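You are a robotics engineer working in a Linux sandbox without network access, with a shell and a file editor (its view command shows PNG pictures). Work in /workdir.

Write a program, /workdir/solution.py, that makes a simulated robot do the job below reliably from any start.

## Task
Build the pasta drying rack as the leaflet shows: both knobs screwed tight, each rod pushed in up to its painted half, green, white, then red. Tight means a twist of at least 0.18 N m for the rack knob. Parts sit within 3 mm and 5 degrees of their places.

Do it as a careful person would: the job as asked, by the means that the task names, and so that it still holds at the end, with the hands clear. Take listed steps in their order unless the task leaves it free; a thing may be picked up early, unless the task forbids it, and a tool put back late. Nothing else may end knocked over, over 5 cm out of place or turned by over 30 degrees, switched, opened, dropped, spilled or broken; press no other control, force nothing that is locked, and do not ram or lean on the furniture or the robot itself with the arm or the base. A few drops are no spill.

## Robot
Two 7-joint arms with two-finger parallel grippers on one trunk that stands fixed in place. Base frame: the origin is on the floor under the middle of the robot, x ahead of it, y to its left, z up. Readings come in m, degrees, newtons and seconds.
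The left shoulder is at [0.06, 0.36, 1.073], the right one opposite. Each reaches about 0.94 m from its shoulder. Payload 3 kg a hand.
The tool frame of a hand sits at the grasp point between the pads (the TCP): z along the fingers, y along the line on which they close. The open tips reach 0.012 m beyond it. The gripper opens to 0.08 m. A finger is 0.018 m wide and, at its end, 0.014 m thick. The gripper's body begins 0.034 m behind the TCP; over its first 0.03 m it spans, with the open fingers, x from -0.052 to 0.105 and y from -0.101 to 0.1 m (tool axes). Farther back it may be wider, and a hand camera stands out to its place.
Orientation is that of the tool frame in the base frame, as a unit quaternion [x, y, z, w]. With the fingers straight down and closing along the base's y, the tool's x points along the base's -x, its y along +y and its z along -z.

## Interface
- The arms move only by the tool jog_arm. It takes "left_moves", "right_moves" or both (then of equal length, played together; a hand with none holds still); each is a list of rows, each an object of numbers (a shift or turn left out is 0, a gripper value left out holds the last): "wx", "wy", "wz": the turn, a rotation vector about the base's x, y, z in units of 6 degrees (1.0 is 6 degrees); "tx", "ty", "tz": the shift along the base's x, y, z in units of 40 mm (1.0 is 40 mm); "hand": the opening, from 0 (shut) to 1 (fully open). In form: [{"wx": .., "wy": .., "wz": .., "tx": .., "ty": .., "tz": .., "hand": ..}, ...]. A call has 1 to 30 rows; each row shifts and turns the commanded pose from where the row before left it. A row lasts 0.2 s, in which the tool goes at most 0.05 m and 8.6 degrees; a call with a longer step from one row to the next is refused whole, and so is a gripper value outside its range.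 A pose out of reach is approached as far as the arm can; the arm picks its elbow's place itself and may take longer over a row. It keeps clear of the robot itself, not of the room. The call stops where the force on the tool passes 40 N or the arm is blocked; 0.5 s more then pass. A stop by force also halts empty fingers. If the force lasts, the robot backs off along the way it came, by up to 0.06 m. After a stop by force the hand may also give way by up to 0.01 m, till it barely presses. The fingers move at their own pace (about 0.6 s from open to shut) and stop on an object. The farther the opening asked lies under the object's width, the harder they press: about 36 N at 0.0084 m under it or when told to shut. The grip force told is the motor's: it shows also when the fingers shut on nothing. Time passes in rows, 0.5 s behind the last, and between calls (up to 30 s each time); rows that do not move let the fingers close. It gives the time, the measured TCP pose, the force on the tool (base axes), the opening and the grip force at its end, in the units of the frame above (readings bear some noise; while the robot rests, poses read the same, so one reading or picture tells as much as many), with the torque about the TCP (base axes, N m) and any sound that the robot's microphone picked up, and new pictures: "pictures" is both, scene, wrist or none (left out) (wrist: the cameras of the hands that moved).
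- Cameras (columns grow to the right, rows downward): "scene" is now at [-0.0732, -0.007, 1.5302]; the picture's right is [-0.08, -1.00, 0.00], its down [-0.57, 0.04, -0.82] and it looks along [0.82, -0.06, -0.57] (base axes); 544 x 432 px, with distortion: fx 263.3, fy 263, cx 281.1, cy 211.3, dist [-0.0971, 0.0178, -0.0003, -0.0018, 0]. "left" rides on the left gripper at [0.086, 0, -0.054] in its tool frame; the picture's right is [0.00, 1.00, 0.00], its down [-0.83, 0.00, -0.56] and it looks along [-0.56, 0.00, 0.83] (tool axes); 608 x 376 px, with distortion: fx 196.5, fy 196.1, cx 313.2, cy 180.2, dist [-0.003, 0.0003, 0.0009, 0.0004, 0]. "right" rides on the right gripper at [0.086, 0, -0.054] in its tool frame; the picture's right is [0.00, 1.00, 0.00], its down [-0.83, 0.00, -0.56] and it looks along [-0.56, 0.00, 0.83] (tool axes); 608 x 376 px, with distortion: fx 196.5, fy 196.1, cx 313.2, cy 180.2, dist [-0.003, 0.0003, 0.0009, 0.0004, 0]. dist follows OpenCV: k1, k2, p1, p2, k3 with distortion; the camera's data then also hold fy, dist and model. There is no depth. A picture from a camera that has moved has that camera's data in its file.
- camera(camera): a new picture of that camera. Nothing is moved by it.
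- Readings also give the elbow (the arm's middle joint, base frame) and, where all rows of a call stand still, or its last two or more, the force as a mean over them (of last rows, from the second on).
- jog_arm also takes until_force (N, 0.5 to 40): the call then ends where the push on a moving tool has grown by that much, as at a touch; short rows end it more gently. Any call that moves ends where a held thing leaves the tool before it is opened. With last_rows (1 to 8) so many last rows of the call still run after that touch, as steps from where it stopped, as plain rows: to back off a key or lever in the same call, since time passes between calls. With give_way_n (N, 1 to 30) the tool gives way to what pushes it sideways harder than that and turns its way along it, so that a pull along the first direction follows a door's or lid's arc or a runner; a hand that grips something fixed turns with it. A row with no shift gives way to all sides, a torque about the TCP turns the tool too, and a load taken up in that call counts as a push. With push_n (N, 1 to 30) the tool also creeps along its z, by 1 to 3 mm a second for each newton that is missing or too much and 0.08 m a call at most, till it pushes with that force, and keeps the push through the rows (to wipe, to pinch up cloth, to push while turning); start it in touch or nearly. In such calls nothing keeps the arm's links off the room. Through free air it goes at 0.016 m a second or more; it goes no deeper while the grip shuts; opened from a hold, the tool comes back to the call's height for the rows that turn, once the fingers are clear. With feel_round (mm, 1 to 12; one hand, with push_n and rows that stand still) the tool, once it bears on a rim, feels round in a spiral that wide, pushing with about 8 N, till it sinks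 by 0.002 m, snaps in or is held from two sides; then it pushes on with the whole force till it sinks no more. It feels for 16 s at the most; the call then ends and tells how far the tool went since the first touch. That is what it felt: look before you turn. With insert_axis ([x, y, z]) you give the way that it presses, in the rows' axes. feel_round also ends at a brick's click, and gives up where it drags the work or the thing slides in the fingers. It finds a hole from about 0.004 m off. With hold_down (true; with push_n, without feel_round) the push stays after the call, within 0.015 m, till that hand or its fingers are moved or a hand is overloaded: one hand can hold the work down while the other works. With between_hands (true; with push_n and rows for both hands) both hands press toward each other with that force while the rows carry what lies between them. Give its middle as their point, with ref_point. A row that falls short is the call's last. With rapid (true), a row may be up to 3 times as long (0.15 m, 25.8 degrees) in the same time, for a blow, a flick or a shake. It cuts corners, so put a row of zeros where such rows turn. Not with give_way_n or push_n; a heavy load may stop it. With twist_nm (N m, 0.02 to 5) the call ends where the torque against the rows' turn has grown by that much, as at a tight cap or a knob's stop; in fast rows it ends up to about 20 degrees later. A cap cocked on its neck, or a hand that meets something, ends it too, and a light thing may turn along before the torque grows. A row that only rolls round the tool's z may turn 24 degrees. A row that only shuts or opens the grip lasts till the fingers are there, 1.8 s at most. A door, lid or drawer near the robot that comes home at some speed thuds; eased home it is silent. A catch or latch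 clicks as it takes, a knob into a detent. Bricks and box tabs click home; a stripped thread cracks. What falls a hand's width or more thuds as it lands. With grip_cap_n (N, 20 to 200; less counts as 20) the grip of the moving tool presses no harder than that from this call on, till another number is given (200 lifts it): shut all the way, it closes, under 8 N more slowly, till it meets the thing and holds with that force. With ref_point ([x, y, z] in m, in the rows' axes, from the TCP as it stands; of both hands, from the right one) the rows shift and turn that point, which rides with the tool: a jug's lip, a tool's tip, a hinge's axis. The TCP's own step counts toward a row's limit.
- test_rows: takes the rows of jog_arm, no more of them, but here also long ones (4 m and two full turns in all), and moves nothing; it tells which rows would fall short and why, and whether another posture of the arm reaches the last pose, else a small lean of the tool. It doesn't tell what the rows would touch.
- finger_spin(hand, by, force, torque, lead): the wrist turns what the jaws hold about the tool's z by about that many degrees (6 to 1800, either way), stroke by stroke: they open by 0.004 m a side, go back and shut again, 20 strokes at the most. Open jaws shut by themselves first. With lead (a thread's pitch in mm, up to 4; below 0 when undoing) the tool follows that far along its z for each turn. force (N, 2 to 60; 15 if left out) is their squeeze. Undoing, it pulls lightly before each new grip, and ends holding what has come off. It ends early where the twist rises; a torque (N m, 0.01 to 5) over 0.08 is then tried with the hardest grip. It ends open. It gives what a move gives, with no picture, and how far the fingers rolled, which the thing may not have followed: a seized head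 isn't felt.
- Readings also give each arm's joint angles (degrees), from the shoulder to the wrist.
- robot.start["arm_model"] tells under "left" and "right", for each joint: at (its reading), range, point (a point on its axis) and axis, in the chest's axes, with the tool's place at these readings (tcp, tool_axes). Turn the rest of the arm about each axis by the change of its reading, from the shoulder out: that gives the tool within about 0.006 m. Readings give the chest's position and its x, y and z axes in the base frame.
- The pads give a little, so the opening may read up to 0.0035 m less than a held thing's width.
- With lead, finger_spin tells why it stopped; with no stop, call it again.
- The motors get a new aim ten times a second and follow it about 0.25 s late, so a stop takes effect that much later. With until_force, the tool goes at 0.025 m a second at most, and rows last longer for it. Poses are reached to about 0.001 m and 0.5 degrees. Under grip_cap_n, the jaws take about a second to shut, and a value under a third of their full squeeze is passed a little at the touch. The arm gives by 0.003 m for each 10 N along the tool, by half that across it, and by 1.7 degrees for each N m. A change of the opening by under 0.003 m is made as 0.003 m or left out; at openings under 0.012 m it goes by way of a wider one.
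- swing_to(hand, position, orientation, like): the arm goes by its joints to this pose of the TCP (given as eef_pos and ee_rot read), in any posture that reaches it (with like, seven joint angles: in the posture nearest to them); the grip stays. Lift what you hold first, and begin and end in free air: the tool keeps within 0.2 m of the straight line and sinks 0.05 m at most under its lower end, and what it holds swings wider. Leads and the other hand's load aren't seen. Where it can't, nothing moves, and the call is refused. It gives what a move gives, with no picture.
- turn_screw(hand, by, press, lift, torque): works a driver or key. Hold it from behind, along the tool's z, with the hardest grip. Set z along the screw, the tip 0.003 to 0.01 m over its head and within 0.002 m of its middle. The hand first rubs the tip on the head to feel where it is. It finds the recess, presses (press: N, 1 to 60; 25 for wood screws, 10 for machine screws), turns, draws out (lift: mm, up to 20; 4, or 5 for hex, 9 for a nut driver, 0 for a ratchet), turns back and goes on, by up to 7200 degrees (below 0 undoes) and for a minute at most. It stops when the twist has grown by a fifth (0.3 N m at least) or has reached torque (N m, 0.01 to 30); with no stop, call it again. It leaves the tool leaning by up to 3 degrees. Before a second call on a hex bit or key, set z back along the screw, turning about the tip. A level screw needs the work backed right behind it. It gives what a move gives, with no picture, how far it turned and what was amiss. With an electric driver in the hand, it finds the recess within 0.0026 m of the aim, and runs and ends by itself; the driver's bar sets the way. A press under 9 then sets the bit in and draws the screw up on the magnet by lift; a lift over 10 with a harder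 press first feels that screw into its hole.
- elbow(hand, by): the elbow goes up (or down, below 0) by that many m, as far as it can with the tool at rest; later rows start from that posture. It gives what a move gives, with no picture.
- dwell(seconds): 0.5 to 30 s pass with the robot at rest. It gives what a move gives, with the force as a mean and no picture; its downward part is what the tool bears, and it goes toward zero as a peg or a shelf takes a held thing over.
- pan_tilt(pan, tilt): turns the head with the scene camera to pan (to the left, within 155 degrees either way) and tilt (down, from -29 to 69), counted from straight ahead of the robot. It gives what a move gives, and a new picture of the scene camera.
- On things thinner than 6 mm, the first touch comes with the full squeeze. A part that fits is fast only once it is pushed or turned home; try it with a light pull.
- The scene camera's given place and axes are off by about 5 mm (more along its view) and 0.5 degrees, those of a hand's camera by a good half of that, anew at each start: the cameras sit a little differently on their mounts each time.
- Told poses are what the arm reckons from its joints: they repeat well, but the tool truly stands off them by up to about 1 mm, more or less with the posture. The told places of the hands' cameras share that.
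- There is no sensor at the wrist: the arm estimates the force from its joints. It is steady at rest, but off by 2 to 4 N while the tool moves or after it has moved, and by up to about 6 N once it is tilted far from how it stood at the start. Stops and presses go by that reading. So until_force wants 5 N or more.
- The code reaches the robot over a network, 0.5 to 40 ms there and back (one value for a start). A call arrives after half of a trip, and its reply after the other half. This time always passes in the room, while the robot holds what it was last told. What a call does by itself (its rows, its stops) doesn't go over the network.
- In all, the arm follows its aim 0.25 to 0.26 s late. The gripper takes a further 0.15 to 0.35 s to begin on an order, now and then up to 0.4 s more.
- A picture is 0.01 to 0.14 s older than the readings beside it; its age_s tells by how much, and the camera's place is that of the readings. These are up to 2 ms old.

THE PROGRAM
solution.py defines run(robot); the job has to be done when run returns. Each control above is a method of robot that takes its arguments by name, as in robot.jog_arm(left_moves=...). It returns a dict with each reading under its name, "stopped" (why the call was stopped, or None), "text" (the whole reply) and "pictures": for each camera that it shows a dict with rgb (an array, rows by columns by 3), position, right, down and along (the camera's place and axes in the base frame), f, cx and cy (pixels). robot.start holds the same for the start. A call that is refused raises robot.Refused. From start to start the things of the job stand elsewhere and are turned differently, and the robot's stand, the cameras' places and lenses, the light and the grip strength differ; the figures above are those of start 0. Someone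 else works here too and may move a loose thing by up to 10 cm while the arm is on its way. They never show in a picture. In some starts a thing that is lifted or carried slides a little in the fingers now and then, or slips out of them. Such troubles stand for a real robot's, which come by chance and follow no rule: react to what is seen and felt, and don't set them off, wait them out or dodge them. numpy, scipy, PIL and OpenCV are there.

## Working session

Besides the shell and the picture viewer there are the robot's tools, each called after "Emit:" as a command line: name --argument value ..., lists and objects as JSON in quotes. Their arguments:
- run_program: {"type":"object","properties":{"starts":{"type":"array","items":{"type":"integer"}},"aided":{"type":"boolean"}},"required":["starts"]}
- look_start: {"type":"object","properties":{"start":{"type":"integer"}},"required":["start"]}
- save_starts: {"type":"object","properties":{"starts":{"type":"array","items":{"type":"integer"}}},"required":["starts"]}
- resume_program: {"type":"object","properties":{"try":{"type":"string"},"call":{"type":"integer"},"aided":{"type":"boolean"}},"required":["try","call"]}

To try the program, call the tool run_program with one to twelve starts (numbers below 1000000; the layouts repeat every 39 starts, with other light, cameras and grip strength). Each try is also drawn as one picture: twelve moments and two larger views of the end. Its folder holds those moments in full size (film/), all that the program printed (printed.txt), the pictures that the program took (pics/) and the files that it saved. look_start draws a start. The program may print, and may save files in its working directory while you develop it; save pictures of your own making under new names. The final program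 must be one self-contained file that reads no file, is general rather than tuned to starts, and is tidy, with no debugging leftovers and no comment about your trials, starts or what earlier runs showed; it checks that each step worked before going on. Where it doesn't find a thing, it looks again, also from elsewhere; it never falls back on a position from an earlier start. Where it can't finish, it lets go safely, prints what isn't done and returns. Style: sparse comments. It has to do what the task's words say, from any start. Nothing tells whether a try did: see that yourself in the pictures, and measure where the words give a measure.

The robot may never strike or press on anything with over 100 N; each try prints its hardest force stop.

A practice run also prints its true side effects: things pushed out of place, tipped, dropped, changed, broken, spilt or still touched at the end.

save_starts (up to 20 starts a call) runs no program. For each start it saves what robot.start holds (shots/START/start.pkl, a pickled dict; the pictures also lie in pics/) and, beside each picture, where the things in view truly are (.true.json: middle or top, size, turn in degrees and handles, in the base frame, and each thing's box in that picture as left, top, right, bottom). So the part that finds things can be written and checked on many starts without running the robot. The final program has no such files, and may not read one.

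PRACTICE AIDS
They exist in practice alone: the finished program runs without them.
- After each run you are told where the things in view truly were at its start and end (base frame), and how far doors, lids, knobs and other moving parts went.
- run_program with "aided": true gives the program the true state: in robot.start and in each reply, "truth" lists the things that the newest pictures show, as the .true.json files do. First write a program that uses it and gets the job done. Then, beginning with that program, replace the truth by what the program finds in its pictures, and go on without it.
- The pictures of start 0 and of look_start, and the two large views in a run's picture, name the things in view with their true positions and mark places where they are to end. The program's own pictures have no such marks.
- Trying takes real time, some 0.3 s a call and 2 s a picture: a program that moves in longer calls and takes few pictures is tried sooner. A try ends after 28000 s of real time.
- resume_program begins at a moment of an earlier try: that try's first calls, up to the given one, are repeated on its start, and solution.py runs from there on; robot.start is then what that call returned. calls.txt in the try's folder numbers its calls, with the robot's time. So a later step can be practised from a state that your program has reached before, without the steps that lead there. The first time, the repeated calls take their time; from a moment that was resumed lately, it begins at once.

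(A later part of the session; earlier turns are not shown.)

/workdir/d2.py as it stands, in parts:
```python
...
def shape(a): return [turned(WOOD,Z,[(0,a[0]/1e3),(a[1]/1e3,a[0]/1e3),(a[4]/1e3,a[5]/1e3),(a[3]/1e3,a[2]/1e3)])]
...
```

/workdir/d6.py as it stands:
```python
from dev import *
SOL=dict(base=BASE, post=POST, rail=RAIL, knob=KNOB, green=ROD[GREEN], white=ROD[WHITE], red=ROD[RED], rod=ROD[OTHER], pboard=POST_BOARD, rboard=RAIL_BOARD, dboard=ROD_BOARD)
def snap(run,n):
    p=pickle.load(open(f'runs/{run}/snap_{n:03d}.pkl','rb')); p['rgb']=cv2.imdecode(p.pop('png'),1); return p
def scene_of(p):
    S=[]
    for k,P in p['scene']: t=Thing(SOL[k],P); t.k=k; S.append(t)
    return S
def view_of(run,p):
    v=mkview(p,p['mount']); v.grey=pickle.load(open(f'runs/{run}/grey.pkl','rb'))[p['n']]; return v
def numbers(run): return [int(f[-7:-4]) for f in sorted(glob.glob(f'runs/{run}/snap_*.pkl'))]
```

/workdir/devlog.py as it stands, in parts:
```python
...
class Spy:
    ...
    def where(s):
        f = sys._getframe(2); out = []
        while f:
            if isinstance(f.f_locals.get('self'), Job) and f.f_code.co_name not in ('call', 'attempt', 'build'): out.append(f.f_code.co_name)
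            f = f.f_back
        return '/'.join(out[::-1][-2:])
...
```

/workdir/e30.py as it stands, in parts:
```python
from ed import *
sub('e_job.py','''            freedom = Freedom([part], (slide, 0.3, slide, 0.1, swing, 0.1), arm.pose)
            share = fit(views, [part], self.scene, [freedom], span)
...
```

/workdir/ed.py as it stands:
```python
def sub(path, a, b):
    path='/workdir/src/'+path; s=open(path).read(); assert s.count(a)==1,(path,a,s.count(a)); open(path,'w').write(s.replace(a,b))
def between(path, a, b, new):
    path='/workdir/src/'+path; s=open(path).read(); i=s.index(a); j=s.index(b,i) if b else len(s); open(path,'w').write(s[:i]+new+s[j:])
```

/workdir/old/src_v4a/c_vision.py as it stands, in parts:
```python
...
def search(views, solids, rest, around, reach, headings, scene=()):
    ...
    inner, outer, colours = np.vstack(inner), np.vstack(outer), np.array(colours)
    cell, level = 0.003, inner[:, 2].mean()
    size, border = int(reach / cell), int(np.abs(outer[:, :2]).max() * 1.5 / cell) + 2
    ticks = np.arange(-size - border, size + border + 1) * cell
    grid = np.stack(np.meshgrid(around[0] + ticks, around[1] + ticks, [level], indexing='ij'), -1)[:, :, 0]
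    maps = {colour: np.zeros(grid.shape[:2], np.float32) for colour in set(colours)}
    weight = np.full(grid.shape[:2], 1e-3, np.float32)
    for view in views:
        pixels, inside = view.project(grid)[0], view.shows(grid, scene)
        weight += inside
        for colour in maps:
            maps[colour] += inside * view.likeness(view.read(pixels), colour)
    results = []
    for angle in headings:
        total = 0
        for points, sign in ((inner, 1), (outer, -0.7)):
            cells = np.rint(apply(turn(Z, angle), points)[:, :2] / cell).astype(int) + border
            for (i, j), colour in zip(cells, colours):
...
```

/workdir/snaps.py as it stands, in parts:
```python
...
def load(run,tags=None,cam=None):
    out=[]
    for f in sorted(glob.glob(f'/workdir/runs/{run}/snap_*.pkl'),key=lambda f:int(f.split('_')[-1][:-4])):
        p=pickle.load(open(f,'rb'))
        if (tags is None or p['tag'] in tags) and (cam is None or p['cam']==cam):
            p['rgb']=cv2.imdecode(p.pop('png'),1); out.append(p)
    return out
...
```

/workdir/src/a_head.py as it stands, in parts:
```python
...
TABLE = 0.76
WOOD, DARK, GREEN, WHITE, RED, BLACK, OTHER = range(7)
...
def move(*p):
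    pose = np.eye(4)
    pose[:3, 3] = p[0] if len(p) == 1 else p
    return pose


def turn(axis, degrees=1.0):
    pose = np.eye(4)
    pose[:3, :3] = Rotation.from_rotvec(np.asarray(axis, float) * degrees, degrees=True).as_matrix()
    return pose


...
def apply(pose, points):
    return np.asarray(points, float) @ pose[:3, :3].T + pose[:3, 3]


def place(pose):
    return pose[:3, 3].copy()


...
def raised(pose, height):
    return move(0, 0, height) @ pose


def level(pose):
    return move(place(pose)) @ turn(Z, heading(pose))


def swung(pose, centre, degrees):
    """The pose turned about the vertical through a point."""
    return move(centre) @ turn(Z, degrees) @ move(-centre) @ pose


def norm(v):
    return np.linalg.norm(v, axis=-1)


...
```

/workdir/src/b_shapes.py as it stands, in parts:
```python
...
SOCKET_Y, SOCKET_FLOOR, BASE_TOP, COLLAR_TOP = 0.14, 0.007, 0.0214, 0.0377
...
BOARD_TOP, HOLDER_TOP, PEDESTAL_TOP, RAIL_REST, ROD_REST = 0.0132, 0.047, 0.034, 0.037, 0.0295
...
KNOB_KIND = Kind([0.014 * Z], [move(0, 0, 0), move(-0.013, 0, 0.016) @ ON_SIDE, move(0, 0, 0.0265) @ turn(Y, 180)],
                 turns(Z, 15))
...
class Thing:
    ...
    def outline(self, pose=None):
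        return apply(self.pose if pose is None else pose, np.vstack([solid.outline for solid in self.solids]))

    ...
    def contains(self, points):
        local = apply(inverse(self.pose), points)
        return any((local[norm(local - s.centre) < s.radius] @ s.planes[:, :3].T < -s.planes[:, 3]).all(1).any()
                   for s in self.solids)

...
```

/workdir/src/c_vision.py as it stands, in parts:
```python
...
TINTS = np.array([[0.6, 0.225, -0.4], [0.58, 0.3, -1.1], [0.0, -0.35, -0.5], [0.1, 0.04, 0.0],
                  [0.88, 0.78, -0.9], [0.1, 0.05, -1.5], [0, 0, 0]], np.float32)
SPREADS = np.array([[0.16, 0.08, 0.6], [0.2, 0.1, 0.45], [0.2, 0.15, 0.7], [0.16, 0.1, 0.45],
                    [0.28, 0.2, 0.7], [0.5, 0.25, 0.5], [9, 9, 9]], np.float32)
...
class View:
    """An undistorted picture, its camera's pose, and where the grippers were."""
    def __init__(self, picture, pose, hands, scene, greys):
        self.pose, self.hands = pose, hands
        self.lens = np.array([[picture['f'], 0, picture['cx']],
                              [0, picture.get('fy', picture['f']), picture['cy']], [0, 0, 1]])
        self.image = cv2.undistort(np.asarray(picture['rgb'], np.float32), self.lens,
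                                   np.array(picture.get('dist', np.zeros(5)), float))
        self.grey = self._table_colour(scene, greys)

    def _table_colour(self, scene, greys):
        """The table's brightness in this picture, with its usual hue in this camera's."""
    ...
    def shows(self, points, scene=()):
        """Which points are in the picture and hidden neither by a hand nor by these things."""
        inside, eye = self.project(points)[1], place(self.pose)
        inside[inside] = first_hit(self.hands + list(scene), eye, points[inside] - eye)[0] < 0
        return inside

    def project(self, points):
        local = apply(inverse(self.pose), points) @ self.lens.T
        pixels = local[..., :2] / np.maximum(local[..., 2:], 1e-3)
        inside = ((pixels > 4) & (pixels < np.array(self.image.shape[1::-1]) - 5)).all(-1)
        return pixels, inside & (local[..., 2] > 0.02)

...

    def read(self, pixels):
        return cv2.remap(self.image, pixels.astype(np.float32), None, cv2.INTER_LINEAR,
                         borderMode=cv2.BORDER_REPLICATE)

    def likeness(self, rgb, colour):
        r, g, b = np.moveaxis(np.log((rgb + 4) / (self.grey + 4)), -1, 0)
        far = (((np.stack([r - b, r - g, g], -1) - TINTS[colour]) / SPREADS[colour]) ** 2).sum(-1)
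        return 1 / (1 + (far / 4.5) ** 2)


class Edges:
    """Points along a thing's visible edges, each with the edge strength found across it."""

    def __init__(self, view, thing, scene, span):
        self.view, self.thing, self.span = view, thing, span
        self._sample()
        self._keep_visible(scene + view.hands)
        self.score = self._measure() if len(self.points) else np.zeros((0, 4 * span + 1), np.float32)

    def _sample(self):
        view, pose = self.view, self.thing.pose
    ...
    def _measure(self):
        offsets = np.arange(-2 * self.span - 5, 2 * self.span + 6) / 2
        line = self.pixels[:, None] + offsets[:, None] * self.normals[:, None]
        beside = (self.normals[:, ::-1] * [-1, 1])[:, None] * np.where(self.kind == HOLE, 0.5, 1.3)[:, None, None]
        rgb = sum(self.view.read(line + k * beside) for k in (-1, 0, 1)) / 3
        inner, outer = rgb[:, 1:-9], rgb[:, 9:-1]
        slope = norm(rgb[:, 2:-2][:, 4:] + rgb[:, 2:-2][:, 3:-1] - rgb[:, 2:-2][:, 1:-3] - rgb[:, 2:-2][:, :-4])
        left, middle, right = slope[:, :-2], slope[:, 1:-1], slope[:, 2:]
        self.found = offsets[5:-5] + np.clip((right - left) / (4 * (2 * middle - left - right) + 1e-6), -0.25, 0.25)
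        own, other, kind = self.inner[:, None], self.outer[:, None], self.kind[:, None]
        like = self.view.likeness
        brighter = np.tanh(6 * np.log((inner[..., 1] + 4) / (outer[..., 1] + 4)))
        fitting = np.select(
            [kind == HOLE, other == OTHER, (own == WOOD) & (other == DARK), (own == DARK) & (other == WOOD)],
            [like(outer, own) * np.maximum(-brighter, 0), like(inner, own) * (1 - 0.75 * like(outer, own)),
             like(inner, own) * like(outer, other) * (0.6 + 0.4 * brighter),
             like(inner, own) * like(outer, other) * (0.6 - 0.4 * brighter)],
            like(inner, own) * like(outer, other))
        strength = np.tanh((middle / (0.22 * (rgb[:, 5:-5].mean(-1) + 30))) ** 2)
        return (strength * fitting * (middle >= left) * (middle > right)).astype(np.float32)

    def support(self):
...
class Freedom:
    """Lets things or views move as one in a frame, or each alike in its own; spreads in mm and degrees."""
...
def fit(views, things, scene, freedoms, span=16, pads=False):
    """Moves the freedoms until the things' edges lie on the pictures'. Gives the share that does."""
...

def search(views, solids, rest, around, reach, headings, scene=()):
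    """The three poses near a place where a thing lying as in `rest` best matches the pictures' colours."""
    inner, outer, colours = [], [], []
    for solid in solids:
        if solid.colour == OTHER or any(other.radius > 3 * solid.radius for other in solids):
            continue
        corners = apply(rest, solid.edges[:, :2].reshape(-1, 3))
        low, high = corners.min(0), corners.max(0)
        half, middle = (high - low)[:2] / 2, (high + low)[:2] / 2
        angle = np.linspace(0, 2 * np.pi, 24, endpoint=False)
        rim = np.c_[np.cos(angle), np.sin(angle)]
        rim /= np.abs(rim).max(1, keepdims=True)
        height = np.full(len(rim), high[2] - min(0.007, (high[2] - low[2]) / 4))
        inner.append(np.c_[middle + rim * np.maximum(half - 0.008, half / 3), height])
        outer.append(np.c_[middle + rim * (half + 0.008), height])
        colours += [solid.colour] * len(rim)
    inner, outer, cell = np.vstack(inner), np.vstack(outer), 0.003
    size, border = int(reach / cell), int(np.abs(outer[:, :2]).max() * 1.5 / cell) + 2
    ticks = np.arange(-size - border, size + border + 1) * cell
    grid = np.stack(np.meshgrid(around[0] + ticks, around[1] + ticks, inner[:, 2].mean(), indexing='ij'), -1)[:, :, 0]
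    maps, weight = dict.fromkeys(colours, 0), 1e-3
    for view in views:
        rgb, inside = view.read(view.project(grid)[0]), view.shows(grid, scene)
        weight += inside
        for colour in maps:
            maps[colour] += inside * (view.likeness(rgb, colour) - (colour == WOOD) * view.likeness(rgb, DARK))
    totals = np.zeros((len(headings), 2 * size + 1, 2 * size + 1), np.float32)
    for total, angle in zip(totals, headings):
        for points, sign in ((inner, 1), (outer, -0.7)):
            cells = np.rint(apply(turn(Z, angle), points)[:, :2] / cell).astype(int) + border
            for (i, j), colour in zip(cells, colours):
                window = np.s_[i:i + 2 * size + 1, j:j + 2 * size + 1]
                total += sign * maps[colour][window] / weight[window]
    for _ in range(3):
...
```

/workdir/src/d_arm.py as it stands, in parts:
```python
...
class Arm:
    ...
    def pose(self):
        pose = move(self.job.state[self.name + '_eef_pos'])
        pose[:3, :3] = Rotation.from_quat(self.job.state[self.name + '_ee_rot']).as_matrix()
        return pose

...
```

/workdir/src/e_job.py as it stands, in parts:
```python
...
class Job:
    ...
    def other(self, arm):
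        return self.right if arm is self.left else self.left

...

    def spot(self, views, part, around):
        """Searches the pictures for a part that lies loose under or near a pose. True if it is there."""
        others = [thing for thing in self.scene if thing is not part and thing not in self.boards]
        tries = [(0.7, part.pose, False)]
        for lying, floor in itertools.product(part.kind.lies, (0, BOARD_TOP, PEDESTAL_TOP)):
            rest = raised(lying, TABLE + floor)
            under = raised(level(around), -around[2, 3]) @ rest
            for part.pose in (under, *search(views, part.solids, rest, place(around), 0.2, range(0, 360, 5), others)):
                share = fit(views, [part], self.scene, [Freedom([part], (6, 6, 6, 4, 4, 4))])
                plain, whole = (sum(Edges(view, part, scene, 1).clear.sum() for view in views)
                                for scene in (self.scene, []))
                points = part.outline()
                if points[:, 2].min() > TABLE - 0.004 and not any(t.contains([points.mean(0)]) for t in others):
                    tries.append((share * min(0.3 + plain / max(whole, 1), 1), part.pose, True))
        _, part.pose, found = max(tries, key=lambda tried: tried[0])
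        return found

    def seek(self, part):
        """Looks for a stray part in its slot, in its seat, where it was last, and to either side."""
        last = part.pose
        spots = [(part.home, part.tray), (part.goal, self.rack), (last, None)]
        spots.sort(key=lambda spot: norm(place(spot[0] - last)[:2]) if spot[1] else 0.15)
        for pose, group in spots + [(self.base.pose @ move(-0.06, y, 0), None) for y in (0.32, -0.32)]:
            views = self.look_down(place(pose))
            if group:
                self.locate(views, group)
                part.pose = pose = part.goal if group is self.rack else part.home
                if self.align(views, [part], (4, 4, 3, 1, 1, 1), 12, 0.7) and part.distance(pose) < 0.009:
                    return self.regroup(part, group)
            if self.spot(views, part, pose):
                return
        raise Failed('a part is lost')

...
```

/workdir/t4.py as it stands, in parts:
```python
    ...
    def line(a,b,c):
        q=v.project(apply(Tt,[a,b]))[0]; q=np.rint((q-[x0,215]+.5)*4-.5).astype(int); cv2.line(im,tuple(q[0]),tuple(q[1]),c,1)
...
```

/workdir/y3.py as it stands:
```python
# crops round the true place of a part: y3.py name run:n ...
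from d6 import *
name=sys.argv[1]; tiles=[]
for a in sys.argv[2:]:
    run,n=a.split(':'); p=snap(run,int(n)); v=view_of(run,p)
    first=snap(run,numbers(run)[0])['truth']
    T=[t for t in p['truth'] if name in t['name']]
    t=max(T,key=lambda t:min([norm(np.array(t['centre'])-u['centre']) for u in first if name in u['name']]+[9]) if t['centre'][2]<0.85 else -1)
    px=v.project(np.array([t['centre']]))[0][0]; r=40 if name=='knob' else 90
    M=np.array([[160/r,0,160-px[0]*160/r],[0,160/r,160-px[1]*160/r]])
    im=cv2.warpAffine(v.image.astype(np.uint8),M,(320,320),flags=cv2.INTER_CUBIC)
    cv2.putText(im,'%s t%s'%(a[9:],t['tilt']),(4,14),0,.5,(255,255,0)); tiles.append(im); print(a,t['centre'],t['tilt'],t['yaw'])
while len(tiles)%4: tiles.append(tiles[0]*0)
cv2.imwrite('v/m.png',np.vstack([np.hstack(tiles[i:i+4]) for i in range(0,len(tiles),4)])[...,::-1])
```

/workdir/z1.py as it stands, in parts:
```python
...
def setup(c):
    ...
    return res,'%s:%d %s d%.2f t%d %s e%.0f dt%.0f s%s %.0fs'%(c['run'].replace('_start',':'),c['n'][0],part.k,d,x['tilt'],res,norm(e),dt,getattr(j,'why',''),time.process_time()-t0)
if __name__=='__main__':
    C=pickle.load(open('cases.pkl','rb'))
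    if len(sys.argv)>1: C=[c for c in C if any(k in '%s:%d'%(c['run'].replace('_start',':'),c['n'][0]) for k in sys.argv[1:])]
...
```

```bash
cd /workdir; export OMP_NUM_THREADS=1; cp -r src old/src_v5b; cat > e31.py <<'EOF'
from ed import *
sub('c_vision.py','''        self.grey = self._table_colour(scene, greys)
''','''        self.grey = self._table_colour(scene, greys)
        self.strange = np.ones(self.image.shape[:2], np.float32)
''')
sub('c_vision.py','''    def read(self, pixels):
        return cv2.remap(self.image, pixels.astype(np.float32), None, cv2.INTER_LINEAR,
                         borderMode=cv2.BORDER_REPLICATE)
''','''    def read(self, pixels, image=None):
        return cv2.remap(self.image if image is None else image, pixels.astype(np.float32), None, cv2.INTER_LINEAR,
                         borderMode=cv2.BORDER_REPLICATE)

    def set_aside(self, things):
        """From now on the edges of these things count for no other."""
        for thing in things:
            for pixel in np.rint(Edges(self, thing, things, 1).pixels).astype(int).tolist():
                cv2.circle(self.strange, pixel, 3, 0, -1)

    def colours(self, pixels, colour):
        rgb = self.read(pixels)
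        return self.likeness(rgb, colour) - (colour == WOOD) * self.likeness(rgb, DARK)

    def contours(self, pixels, colour):
        """Where something of this colour shows by its shading alone."""
        light = np.log(self.image[..., 1] + 4)
        slope = np.hypot(cv2.Sobel(light, -1, 1, 0), cv2.Sobel(light, -1, 0, 1))
        found = np.tanh((slope / 0.25) ** 2) * self.strange * self.likeness(self.image, colour)
        return self.read(pixels, cv2.GaussianBlur(found, (0, 0), 1))
''')
sub('c_vision.py','''        return (strength * fitting * (middle >= left) * (middle > right)).astype(np.float32)
''','''        strength *= self.view.read(line[:, 5:-5], self.view.strange)
        return (strength * fitting * (middle >= left) * (middle > right)).astype(np.float32)
''')
sub('c_vision.py','''def search(views, solids, rest, around, reach, headings, scene=()):
    """The three poses near a place where a thing lying as in `rest` best matches the pictures' colours."""''',
'''def search(views, solids, rest, around, reach, headings, scene=(), cue=View.colours):
    """The three poses near a place where a thing lying as in `rest` best matches a cue in the pictures."""
    inset = 0.008 if cue is View.colours else 0''')
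sub('c_vision.py','np.maximum(half - 0.008, half / 3)','np.maximum(half - inset, half / 3)')
sub('c_vision.py','''        rgb, inside = view.read(view.project(grid)[0]), view.shows(grid, scene)
''','''        pixels, inside = view.project(grid)[0], view.shows(grid, scene)
''')
sub('c_vision.py','inside * (view.likeness(rgb, colour) - (colour == WOOD) * view.likeness(rgb, DARK))','inside * cue(view, pixels, colour)')
between('e_job.py','    def spot(self','    def seek(self','''    def evidence(self, views, part):
        """How well edges that nothing else accounts for bear out a stray part's pose."""
        points = part.outline()
        if points[:, 2].min() < TABLE - 0.004 or any(t.contains([points.mean(0)]) for t in self.scene if t is not part):
            return 0
        borne = shown = whole = 0
        for view in views:
            edges = Edges(view, part, self.scene, 1)
            if len(edges.points):
                borne += edges.score.max(1).sum()
                shown += view.read(edges.pixels[None], view.strange).sum()
            whole += len(Edges(view, part, [], 1).points)
        return borne / max(shown, 0.6 * whole, 25)

    def best_of(self, views, part, starts):
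        tries = []
        for part.pose in starts:
            fit(views, [part], self.scene, [Freedom([part], (6, 6, 6, 5, 5, 5))])
            tries.append((self.evidence(views, part), part.pose))
        share, part.pose = max(tries, key=lambda tried: tried[0])
        return share

    def settle(self, views, part):
        """Tries all the ways in which a part may lie at about its place."""
        def middle(pose):
            points = part.outline(pose)
            return (points.min(0) + points.max(0)) / 2

        at, along = middle(part.pose), np.ptp(part.outline(np.eye(4)), axis=0).argmax()
        starts = [part.pose] + [
            move(at) @ turn(Z, yaw) @ move(-middle(lying)) @ lying
            for lying in part.kind.lies for yaw in range(0, 360, 30)] * (part.kind is KNOB_KIND)
        starts += [swung(part.pose, at, 180)] + [part.pose @ move(s * 0.02 * np.eye(3)[along]) for s in (-1, 1)]
        return self.best_of(views, part, starts)

    def spot(self, views, part, around):
        """Searches the pictures for a part that lies loose under or near a pose. True if it is there."""
        last, others = part.pose, [thing for thing in self.scene if thing is not part]
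        for view in views:
            view.set_aside(others)
        starts = []
        for lying in part.kind.lies:
            for floor, cue in ((0, View.colours), (BOARD_TOP, View.colours), (PEDESTAL_TOP, View.colours),
                               (BASE_TOP, View.contours)):
                rest = raised(lying, TABLE + floor)
                starts += search(views, part.solids, rest, place(around), 0.2, range(0, 360, 5), others, cue)
                starts.append(raised(level(around), -around[2, 3]) @ rest)
        a = self.best_of(views, part, starts)
        b = self.settle(views, part)
        self.why = '%.2f %.2f' % (a, b)
        return b > 0.0

''')
EOF
python3 e31.py; sed -i 's/if r not in(.ok.,.far.) or len(sys.argv)>1: print(l)/pass/' z1.py; time python3 z1.py; python3 - <<'EOF'
L=[l.split() for l in open('/workdir/z1.txt')]
L.sort(key=lambda l:float(l[-2]))
for l in L: print(l[0],l[1][:2],l[2],l[3],l[4],l[5],l[6],l[-2],end=' | ') if l[4]!='ok' or float(l[-2])<0.6 else 0
EOF
```

```text
Counter({'FALSE': 53, 'ok': 47, 'tilt': 9})
018:23:79 wh d0.40 t112 FALSE e344 dt22 0.11 | 019:5:42 kn d0.04 t86 FALSE e231 dt2 0.13 | 018:5:42 kn d0.04 t90 FALSE e278 dt0 0.14 | 024:4:94 ra d0.05 t118 tilt e13 dt28 0.16 | 024:7:121 po d0.46 t85 FALSE e301 dt83 0.16 | 023:9:108 ra d0.07 t0 FALSE e168 dt6 0.17 | 018:23:86 wh d0.28 t112 FALSE e329 dt17 0.18 | 021:155:140 kn d0.42 t0 FALSE e651 dt90 0.18 | 024:7:82 po d0.46 t85 FALSE e322 dt84 0.18 | 018:23:48 wh d0.02 t112 FALSE e43 dt21 0.19 | 018:23:124 wh d0.27 t112 FALSE e313 dt26 0.20 | 019:6:153 ra d0.41 t117 FALSE e274 dt52 0.20 | 019:6:183 ra d0.28 t117 FALSE e211 dt1 0.20 | 021:136:109 ra d0.34 t98 FALSE e166 dt0 0.20 | 019:6:146 ra d0.27 t117 FALSE e211 dt40 0.21 | 021:136:116 ra d0.32 t98 FALSE e213 dt73 0.21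 | 024:0:64 po d0.26 t90 FALSE e132 dt88 0.22 | 023:8:141 kn d0.32 t0 FALSE e325 dt86 0.23 | 019:6:42 ra d0.06 t0 FALSE e30 dt83 0.24 | 023:7:75 po d0.20 t93 FALSE e29 dt7 0.24 | 021:155:166 kn d0.16 t0 FALSE e135 dt89 0.25 | 024:8:133 kn d0.31 t0 FALSE e286 dt87 0.25 | 021:136:146 ra d0.34 t98 FALSE e144 dt0 0.26 | 024:0:43 po d0.21 t90 FALSE e124 dt3 0.26 | 023:7:87 po d0.19 t93 FALSE e33 dt4 0.27 | 021:155:147 kn d0.16 t0 FALSE e166 dt178 0.29 | 024:8:139 kn d0.26 t0 FALSE e192 dt92 0.29 | 024:8:208 kn d0.34 t0 FALSE e223 dt177 0.29 | 018:23:73 wh d0.20 t112 tilt e8 dt27 0.30 | 020:0:49 po d0.53 t96 FALSE e576 dt21 0.30 | 024:0:49 po d0.15 t90 FALSE e84 dt78 0.30 | 024:0:57 po d0.21 t90 FALSE e267 dt1 0.30 | 024:0:71 po d0.39 t90 FALSE e266 dt7 0.30 | 024:0:89 po d0.31 t90 FALSE e268 dt1 0.30 | 018:23:138 wh d0.17 t112 FALSE e19 dt35 0.32 | 020:0:95 po d0.08 t96 FALSE e28 dt3 0.32 | 023:8:147 kn d0.27 t0 FALSE e198 dt172 0.32 | 024:8:232 kn d0.33 t0 FALSE e409 dt2 0.32 | 023:8:134 kn d0.20 t0 FALSE e266 dt82 0.34 | 018:23:41 wh d0.17 t112 tilt e15 dt42 0.35 | 024:7:56 po d0.29 t85 FALSE e204 dt82 0.35 | 024:7:69 po d0.12 t85 FALSE e82 dt2 0.35 | 024:8:126 kn d0.20 t0 FALSE e270 dt179 0.35 | 024:8:186 kn d0.34 t0 FALSE e231 dt179 0.35 | 024:7:75 po d0.18 t85 FALSE e87 dt0 0.36 | 024:9:109 ra d0.07 t0 FALSE e61 dt8 0.36 | 024:9:139 ra d0.07 t0 FALSE e53 dt3 0.40 | 024:7:218 po d0.37 t85 FALSE e190 dt73 0.41 | 023:9:114 ra d0.07 t0 FALSE e56 dt6 0.45 | 024:16:131 kn d0.02 t90 ok e4 dt11 0.49 | 024:8:166 kn d0.31 t0 FALSE e311 dt85 0.49 | 023:7:56 po d0.30 t93 FALSE e97 dt6 0.50 | 019:23:41 wh d0.11 t90 FALSE e106 dt2 0.53 | 023:7:111 po d0.18 t93 FALSE e36 dt6 0.53 | 024:5:93 ra d0.05 t38 tilt e5 dt23 0.53 | 023:8:155 kn d0.37 t0 FALSE e272 dt90 0.54 | 020:0:42 po d0.22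 t96 FALSE e30 dt0 0.55 | 020:0:56 po d0.23 t96 ok e5 dt10 0.56 | 023:8:127 kn d0.04 t0 FALSE e35 dt92 0.56 | 023:0:43 po d0.20 t90 ok e1 dt0 0.59 | 024:8:119 kn d0.03 t0 tilt e3 dt89 0.62 | 024:10:118 kn d0.20 t86 tilt e4 dt79 0.79 | 018:10:42 re d0.09 t102 tilt e1 dt24 0.81 | 018:3:41 kn d0.00 t0 tilt e2 dt87 0.81 | 019:10:42 re d0.09 t102 tilt e1 dt24 0.82 | 
real	6m17.050s
user	11m44.774s
sys	0m5.095s
```

```bash
cd /workdir; export OMP_NUM_THREADS=1; cat > z2.py <<'EOF'
from z1 import *
C=pickle.load(open('cases.pkl','rb')); tiles=[]
for k in sys.argv[1:]:
    c=[c for c in C if k=='%s:%d'%(c['run'].replace('_start',':'),c['n'][0])][0]
    j,views,part=setup(c); others=[t for t in j.scene if t is not part]; x=c['true']
    for v in views: v.set_aside(others)
    off=Z*dict(post=0.1145,knob=0.0135).get(part.k,0)
    tl=x['tilt']-(90 if part.k in('green','white','red') else 0)
    starts=[move(x['centre'])@turn(Z,a)@turn(Y,tl)@move(-off) for a in range(0,360,8)]
    s=j.best_of(views,part,starts); print(k,'true evidence %.2f'%s,'moved %.0f'%(1000*norm(apply(part.pose,off)-x['centre'])))
    for v in views:
        px=v.project(np.array([x['centre']]))[0][0]; r=100
        grid=np.stack(np.meshgrid(np.linspace(-r,r,320)+px[0],np.linspace(-r,r,320)+px[1]),-1)
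        im=v.read(grid)*(0.5+0.5*v.read(grid,v.strange))[...,None]
        e=Edges(v,part,j.scene,1)
        im=im.astype(np.uint8)
        for p,b in zip(e.pixels,e.score.max(1)): cv2.circle(im,tuple(np.rint((p-px+r)*320/2/r).astype(int).tolist()),1,(int(255*(1-b)),int(255*b),0),-1)
        tiles+=[im,np.repeat((255*v.contours(grid,WOOD))[...,None],3,2).astype(np.uint8)]
cv2.imwrite('v/m.png',np.vstack([np.hstack(tiles[i:i+4]) for i in range(0,len(tiles),4)])[...,::-1])
EOF
python3 z2.py 024:0:49 024:9:109 018:5:42 024:8:119
```

```text
024:0:49 true evidence 0.84 moved 1
024:9:109 true evidence 0.81 moved 1
018:5:42 true evidence 0.63 moved 6
024:8:119 true evidence 0.82 moved 3
```

View /workdir/v/m.png

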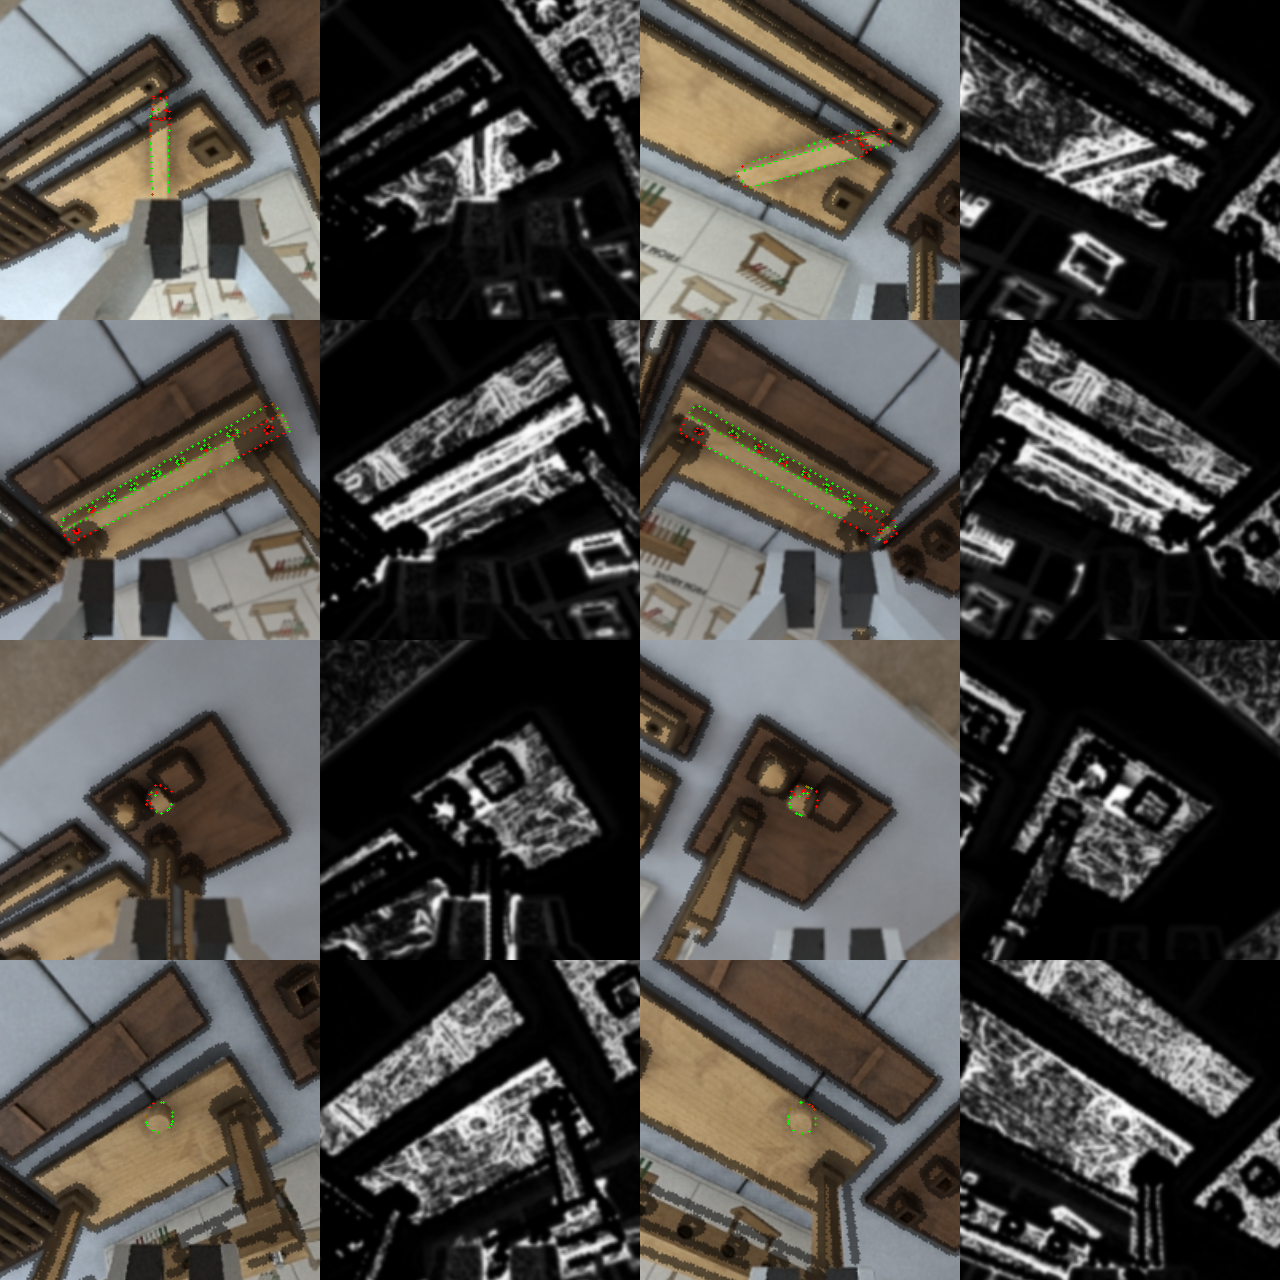

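```bash
cd /workdir; export OMP_NUM_THREADS=1; cat > e32.py <<'EOF'
from ed import *
sub('c_vision.py','''        strength *= self.view.read(line[:, 5:-5], self.view.strange)
''','')
between('c_vision.py','    def contours(','\n\nclass Edges','''    def shading(self, pixels, colour):
        """Wood on wood shows only as a bright top with shade around it."""
        light = np.log(self.image[..., 1] + 4)
        raised = np.tanh((light - cv2.GaussianBlur(light, (0, 0), 6)) / 0.15)
        return self.read(pixels, raised * self.strange * self.likeness(self.image, colour))
''')
sub('c_vision.py','''
    inset = 0.008 if cue is View.colours else 0''','')
sub('c_vision.py','half - inset','half - 0.008')
sub('c_vision.py','pixel, 3, 0, -1','pixel, 2, 0, -1')
sub('e_job.py','View.contours','View.shading')
sub('e_job.py','''                borne += edges.score.max(1).sum()
                shown += view.read(edges.pixels[None], view.strange).sum()
''','''                strange = view.read(edges.pixels[None], view.strange)[0]
                borne, shown = borne + edges.score.max(1) @ strange, shown + strange.sum()
''')
EOF
python3 e32.py; cat > z3.py <<'EOF'
# candidate recall only
from z1 import *
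def one(c):
    j,views,part=setup(c); x=c['true']; others=[t for t in j.scene if t is not part]
    if norm((np.array(x['centre'])-c['spot'])[:2])>0.19: return None
    for v in views: v.set_aside(others)
    off=Z*dict(post=0.1145,knob=0.0135).get(part.k,0); out=[]
    for floor,cue in ((0,View.colours),(BOARD_TOP,View.colours),(PEDESTAL_TOP,View.colours),(BASE_TOP,View.shading)):
        e=[(norm((apply(P,off)-x['centre'])[:2])*1000,i) for lying in part.kind.lies for i,P in enumerate(search(views,part.solids,raised(lying,TABLE+floor),c['spot'],0.2,range(0,360,5),others,cue))]
        out.append(min(e))
    return '%s:%d %s z%.0f t%d '%(c['run'].replace('_start',':'),c['n'][0],part.k,x['centre'][2]*1000,x['tilt'])+' '.join('%.0f#%d'%o for o in out),min(out[:3])[0],out[3][0]
if __name__=='__main__':
    with Pool(2) as P: R=[r for r in P.map(one,pickle.load(open('cases.pkl','rb')),1) if r]
    print(len(R),sum(r[1]<12 for r in R),sum(min(r[1:])<12 for r in R))
    for r in R:
        if r[1]>12: print(r[0])
EOF
time python3 z3.py
```

```text
multiprocessing.pool.RemoteTraceback: 
"""
Traceback (most recent call last):
  File "/workdir/z3.py", line 6, in one
    for v in views: v.set_aside(others)
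                    ~~~~~~~~~~~^^^^^^^^
  File "solution", line 294, in set_aside
  File "solution", line 315, in __init__
  File "solution", line 367, in _measure
AttributeError: 'View' object has no attribute 'likeness'
"""

The above exception was the direct cause of the following exception:

Traceback (most recent call last):
  File "/workdir/z3.py", line 13, in <module>
    with Pool(2) as P: R=[r for r in P.map(one,pickle.load(open('cases.pkl','rb')),1) if r]
                                     ~~~~~^^^^^^^^^^^^^^^^^^^^^^^^^^^^^^^^^^^^^^^^^^^
AttributeError: 'View' object has no attribute 'likeness'

real	0m2.818s
user	0m4.473s
sys	0m0.392s
```

```bash
cd /workdir; export OMP_NUM_THREADS=1; cat > e33.py <<'EOF'
from ed import *
sub('c_vision.py','''    def colours(self, pixels, colour):''','''    def likeness(self, rgb, colour):
        r, g, b = np.moveaxis(np.log((rgb + 4) / (self.grey + 4)), -1, 0)
        far = (((np.stack([r - b, r - g, g], -1) - TINTS[colour]) / SPREADS[colour]) ** 2).sum(-1)
        return 1 / (1 + (far / 4.5) ** 2)

    def colours(self, pixels, colour):''')
EOF
python3 e33.py; time python3 z3.py
```

```text
69 36 39
018:1:42 white z786 t87 94#2 92#0 69#1 247#2
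018:23:41 white z811 t112 81#1 76#1 66#0 4#0
018:23:48 white z811 t112 75#2 66#1 55#0 13#0
018:23:138 white z811 t112 73#1 77#1 67#0 6#1
018:3:41 knob z807 t0 150#2 150#1 226#2 173#0
018:5:42 knob z790 t90 187#1 162#2 260#2 179#2
018:8:41 green z790 t90 71#2 38#2 24#2 171#2
018:9:42 knob z807 t0 124#1 119#1 122#2 144#1
019:1:42 white z787 t87 113#2 117#0 87#2 222#2
019:5:42 knob z790 t86 178#2 236#1 251#2 182#1
019:8:41 green z785 t87 77#2 28#2 80#2 169#2
019:9:42 knob z807 t0 120#0 120#1 139#2 148#2
020:8:41 green z785 t87 153#1 29#1 79#2 196#2
020:9:42 knob z807 t0 120#1 121#1 124#2 147#1
021:124:419 green z792 t91 221#2 200#2 226#2 241#2
021:124:573 red z785 t87 200#2 233#2 218#2 181#0
021:142:386 green z792 t91 216#2 209#2 189#0 220#1
021:142:554 red z785 t87 199#2 194#1 151#2 185#2
021:150:337 green z786 t87 196#0 191#0 185#2 217#0
021:155:147 knob z795 t0 74#1 56#2 52#0 113#2
021:155:166 knob z795 t0 89#2 99#2 129#2 117#2
023:7:87 post z793 t93 25#2 31#2 107#2 27#2
023:7:111 post z793 t93 23#2 27#0 28#2 21#2
023:8:127 knob z795 t0 116#1 107#0 101#2 153#0
023:9:108 rail z797 t0 270#2 267#2 146#1 152#2
023:9:114 rail z797 t0 147#2 162#0 128#2 149#1
024:0:49 post z794 t90 137#1 102#1 57#0 122#1
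024:16:242 knob z810 t90 211#2 207#1 224#2 169#1
024:7:69 post z801 t85 65#0 68#0 78#0 10#2
024:7:75 post z801 t85 87#0 94#0 101#0 75#0
024:8:119 knob z795 t0 117#2 108#2 102#0 157#2
024:9:109 rail z797 t0 297#1 295#2 282#0 115#0
024:9:139 rail z797 t0 290#1 282#2 272#2 113#0
real	1m27.172s
user	2m46.940s
sys	0m2.708s
```

```bash
cd /workdir; export OMP_NUM_THREADS=1; cat > e34.py <<'EOF'
from ed import *
between('c_vision.py','    def colours(self, pixels','\n\nclass Edges','''    def cue(self, points, colour, wooden):
        """How much these points look like a top face of this colour. Before wood, only the shade around it tells."""
        pixels = self.project(points)[0]
        rgb = self.read(pixels)
        like = self.likeness(rgb, colour)
        if colour != WOOD:
            return like
        light = np.log(self.image[..., 1] + 4)
        bright = np.tanh((light - cv2.GaussianBlur(light, (0, 0), 6)) / 0.12) * self.strange
        return np.where(self.shows(points, wooden), like - self.likeness(rgb, DARK), like * self.read(pixels, bright))
''')
sub('c_vision.py','scene=(), cue=View.colours):','scene=(), wooden=()):')
sub('c_vision.py',"best matches a cue in the pictures.","best matches the pictures' colours.")
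sub('c_vision.py','pixels, inside = view.project(grid)[0], view.shows(grid, scene)','inside = view.shows(grid, scene)')
sub('c_vision.py','inside * cue(view, pixels, colour)','inside * view.cue(grid, colour, wooden)')
between('e_job.py','        starts = []\n        for lying in part.kind.lies:','        a = self.best_of','''        starts, parts = [], [thing for thing in others if isinstance(thing, Part)]
        for lying, floor in itertools.product(part.kind.lies, (0, BOARD_TOP, BASE_TOP, PEDESTAL_TOP)):
            rest = raised(lying, TABLE + floor)
            starts += search(views, part.solids, rest, place(around), 0.2, range(0, 360, 5), parts, [self.base])
            starts.append(raised(level(around), -around[2, 3]) @ rest)
''')
sub('e_job.py','parts = [], [thing for thing in others if isinstance(thing, Part)]','parts = [], [thing for thing in others if thing not in self.boards + [self.base]]')
EOF
python3 e34.py; python3 - <<'EOF'
s=open('/workdir/z3.py').read()
s=s.replace("for floor,cue in ((0,View.colours),(BOARD_TOP,View.colours),(PEDESTAL_TOP,View.colours),(BASE_TOP,View.shading)):","for floor in (0,BOARD_TOP,BASE_TOP,PEDESTAL_TOP):").replace("range(0,360,5),others,cue)","range(0,360,5),[t for t in others if t not in j.boards+[j.base]],[j.base])").replace("min(out[:3])[0],out[3][0]","min(out)[0],out[3][0]")
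open('/workdir/z3.py','w').write(s)
EOF
time python3 z3.py
```

```text
69 62 62
018:23:41 white z811 t112 97#1 220#2 222#0 210#1
018:23:48 white z811 t112 84#2 144#2 69#1 258#2
019:23:41 white z768 t90 246#2 241#0 237#1 225#0
023:6:118 knob z776 t90 88#1 82#1 80#1 72#2
024:16:131 knob z790 t90 63#1 61#1 56#0 43#2
024:6:118 knob z773 t180 160#2 139#2 136#2 123#1
024:6:141 knob z776 t90 185#1 176#2 167#1 154#1
real	1m46.649s
user	3m22.827s
sys	0m5.292s
```

```bash
cd /workdir; export OMP_NUM_THREADS=1; sed -i 's|bright = np.tanh((light - cv2.GaussianBlur(light, (0, 0), 6)) / 0.12) \* self.strange|bright = np.tanh((light - cv2.GaussianBlur(light, (0, 0), 6)) / 0.12) * self.strange / 2|' src/c_vision.py; time python3 z3.py; python3 y3.py "white" 018_start23:41 018_start23:48 018_start23:51 019_start23:41
```

```text
69 68 68
018:23:48 white z811 t112 84#0 66#1 66#2 63#1
018_start23:41 [0.702, 0.066, 0.811] 112 -15.0
018_start23:48 [0.702, 0.066, 0.811] 112 -15.0
018_start23:51 [0.702, 0.066, 0.811] 112 -15.0
019_start23:41 [0.682, -0.049, 0.768] 90 -96.0
real	1m44.240s
user	3m18.793s
sys	0m4.385s
```

View /workdir/v/m.png

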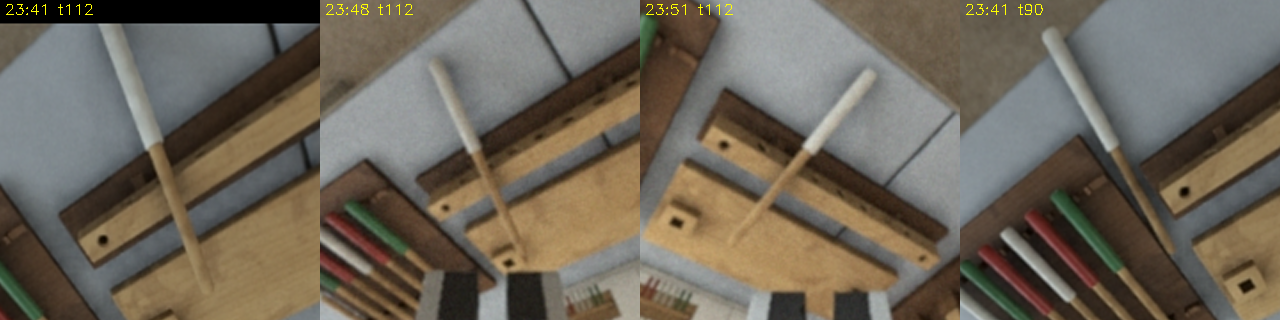

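```bash
cd /workdir; export OMP_NUM_THREADS=1; cat > z4.py <<'EOF'
L=[l.split() for l in open('/workdir/z1.txt')]
L.sort(key=lambda l:float(l[-2]))
for l in L: print(l[0],l[1][:2],l[2],l[3],l[4],l[5],l[6],l[-2],end=' | ') if (l[4]!='ok' and (float(l[-2])>0.42 or float(l[2][1:])<0.19)) or l[4]=='ok' and float(l[-2])<0.65 else 0
EOF
time python3 z1.py; python3 z4.py
```

```text
Counter({'ok': 65, 'FALSE': 35, 'tilt': 9})
018:23:41 wh d0.17 t112 FALSE e27 dt28 0.30 | 018:23:48 wh d0.02 t112 FALSE e22 dt26 0.31 | 018:23:138 wh d0.17 t112 FALSE e23 dt31 0.32 | 024:4:94 ra d0.05 t118 ok e2 dt1 0.41 | 020:0:95 po d0.08 t96 FALSE e55 dt11 0.44 | 024:7:56 po d0.29 t85 FALSE e233 dt3 0.44 | 024:8:133 kn d0.31 t0 FALSE e103 dt170 0.48 | 020:0:42 po d0.22 t96 FALSE e51 dt0 0.49 | 023:7:56 po d0.30 t93 FALSE e99 dt15 0.49 | 020:0:56 po d0.23 t96 FALSE e30 dt0 0.51 | 019:6:183 ra d0.28 t117 FALSE e37 dt40 0.52 | 021:155:166 kn d0.16 t0 tilt e6 dt88 0.52 | 021:155:147 kn d0.16 t0 ok e2 dt5 0.53 | 019:6:146 ra d0.27 t117 FALSE e35 dt40 0.54 | 019:23:41 wh d0.11 t90 ok e1 dt0 0.55 | 024:0:64 po d0.26 t90 FALSE e40 dt1 0.58 | 024:8:166 kn d0.31 t0 FALSE e308 dt85 0.58 | 019:6:42 ra d0.06 t0 ok e1 dt1 0.59 | 024:16:131 kn d0.02 t90 ok e12 dt10 0.59 | 021:136:116 ra d0.32 t98 FALSE e140 dt1 0.60 | 019:5:42 kn d0.04 t86 ok e4 dt13 0.62 | 023:7:111 po d0.18 t93 ok e1 dt0 0.62 | 019:6:48 ra d0.09 t0 ok e2 dt9 0.63 | 023:7:75 po d0.20 t93 FALSE e99 dt10 0.63 | 023:7:87 po d0.19 t93 ok e1 dt0 0.63 | 024:8:126 kn d0.20 t0 tilt e7 dt87 0.63 | 024:7:218 po d0.37 t85 FALSE e184 dt2 0.64 | 023:8:134 kn d0.20 t0 tilt e2 dt95 0.69 | 018:3:41 kn d0.00 t0 tilt e5 dt86 0.80 | 018:10:42 re d0.09 t102 tilt e1 dt24 0.81 | 019:10:42 re d0.09 t102 tilt e1 dt24 0.82 | 024:10:118 kn d0.20 t86 tilt e4 dt80 0.83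 | 024:6:141 kn d0.03 t90 tilt e2 dt86 0.90 | 
real	6m7.573s
user	11m53.221s
sys	0m7.998s
```

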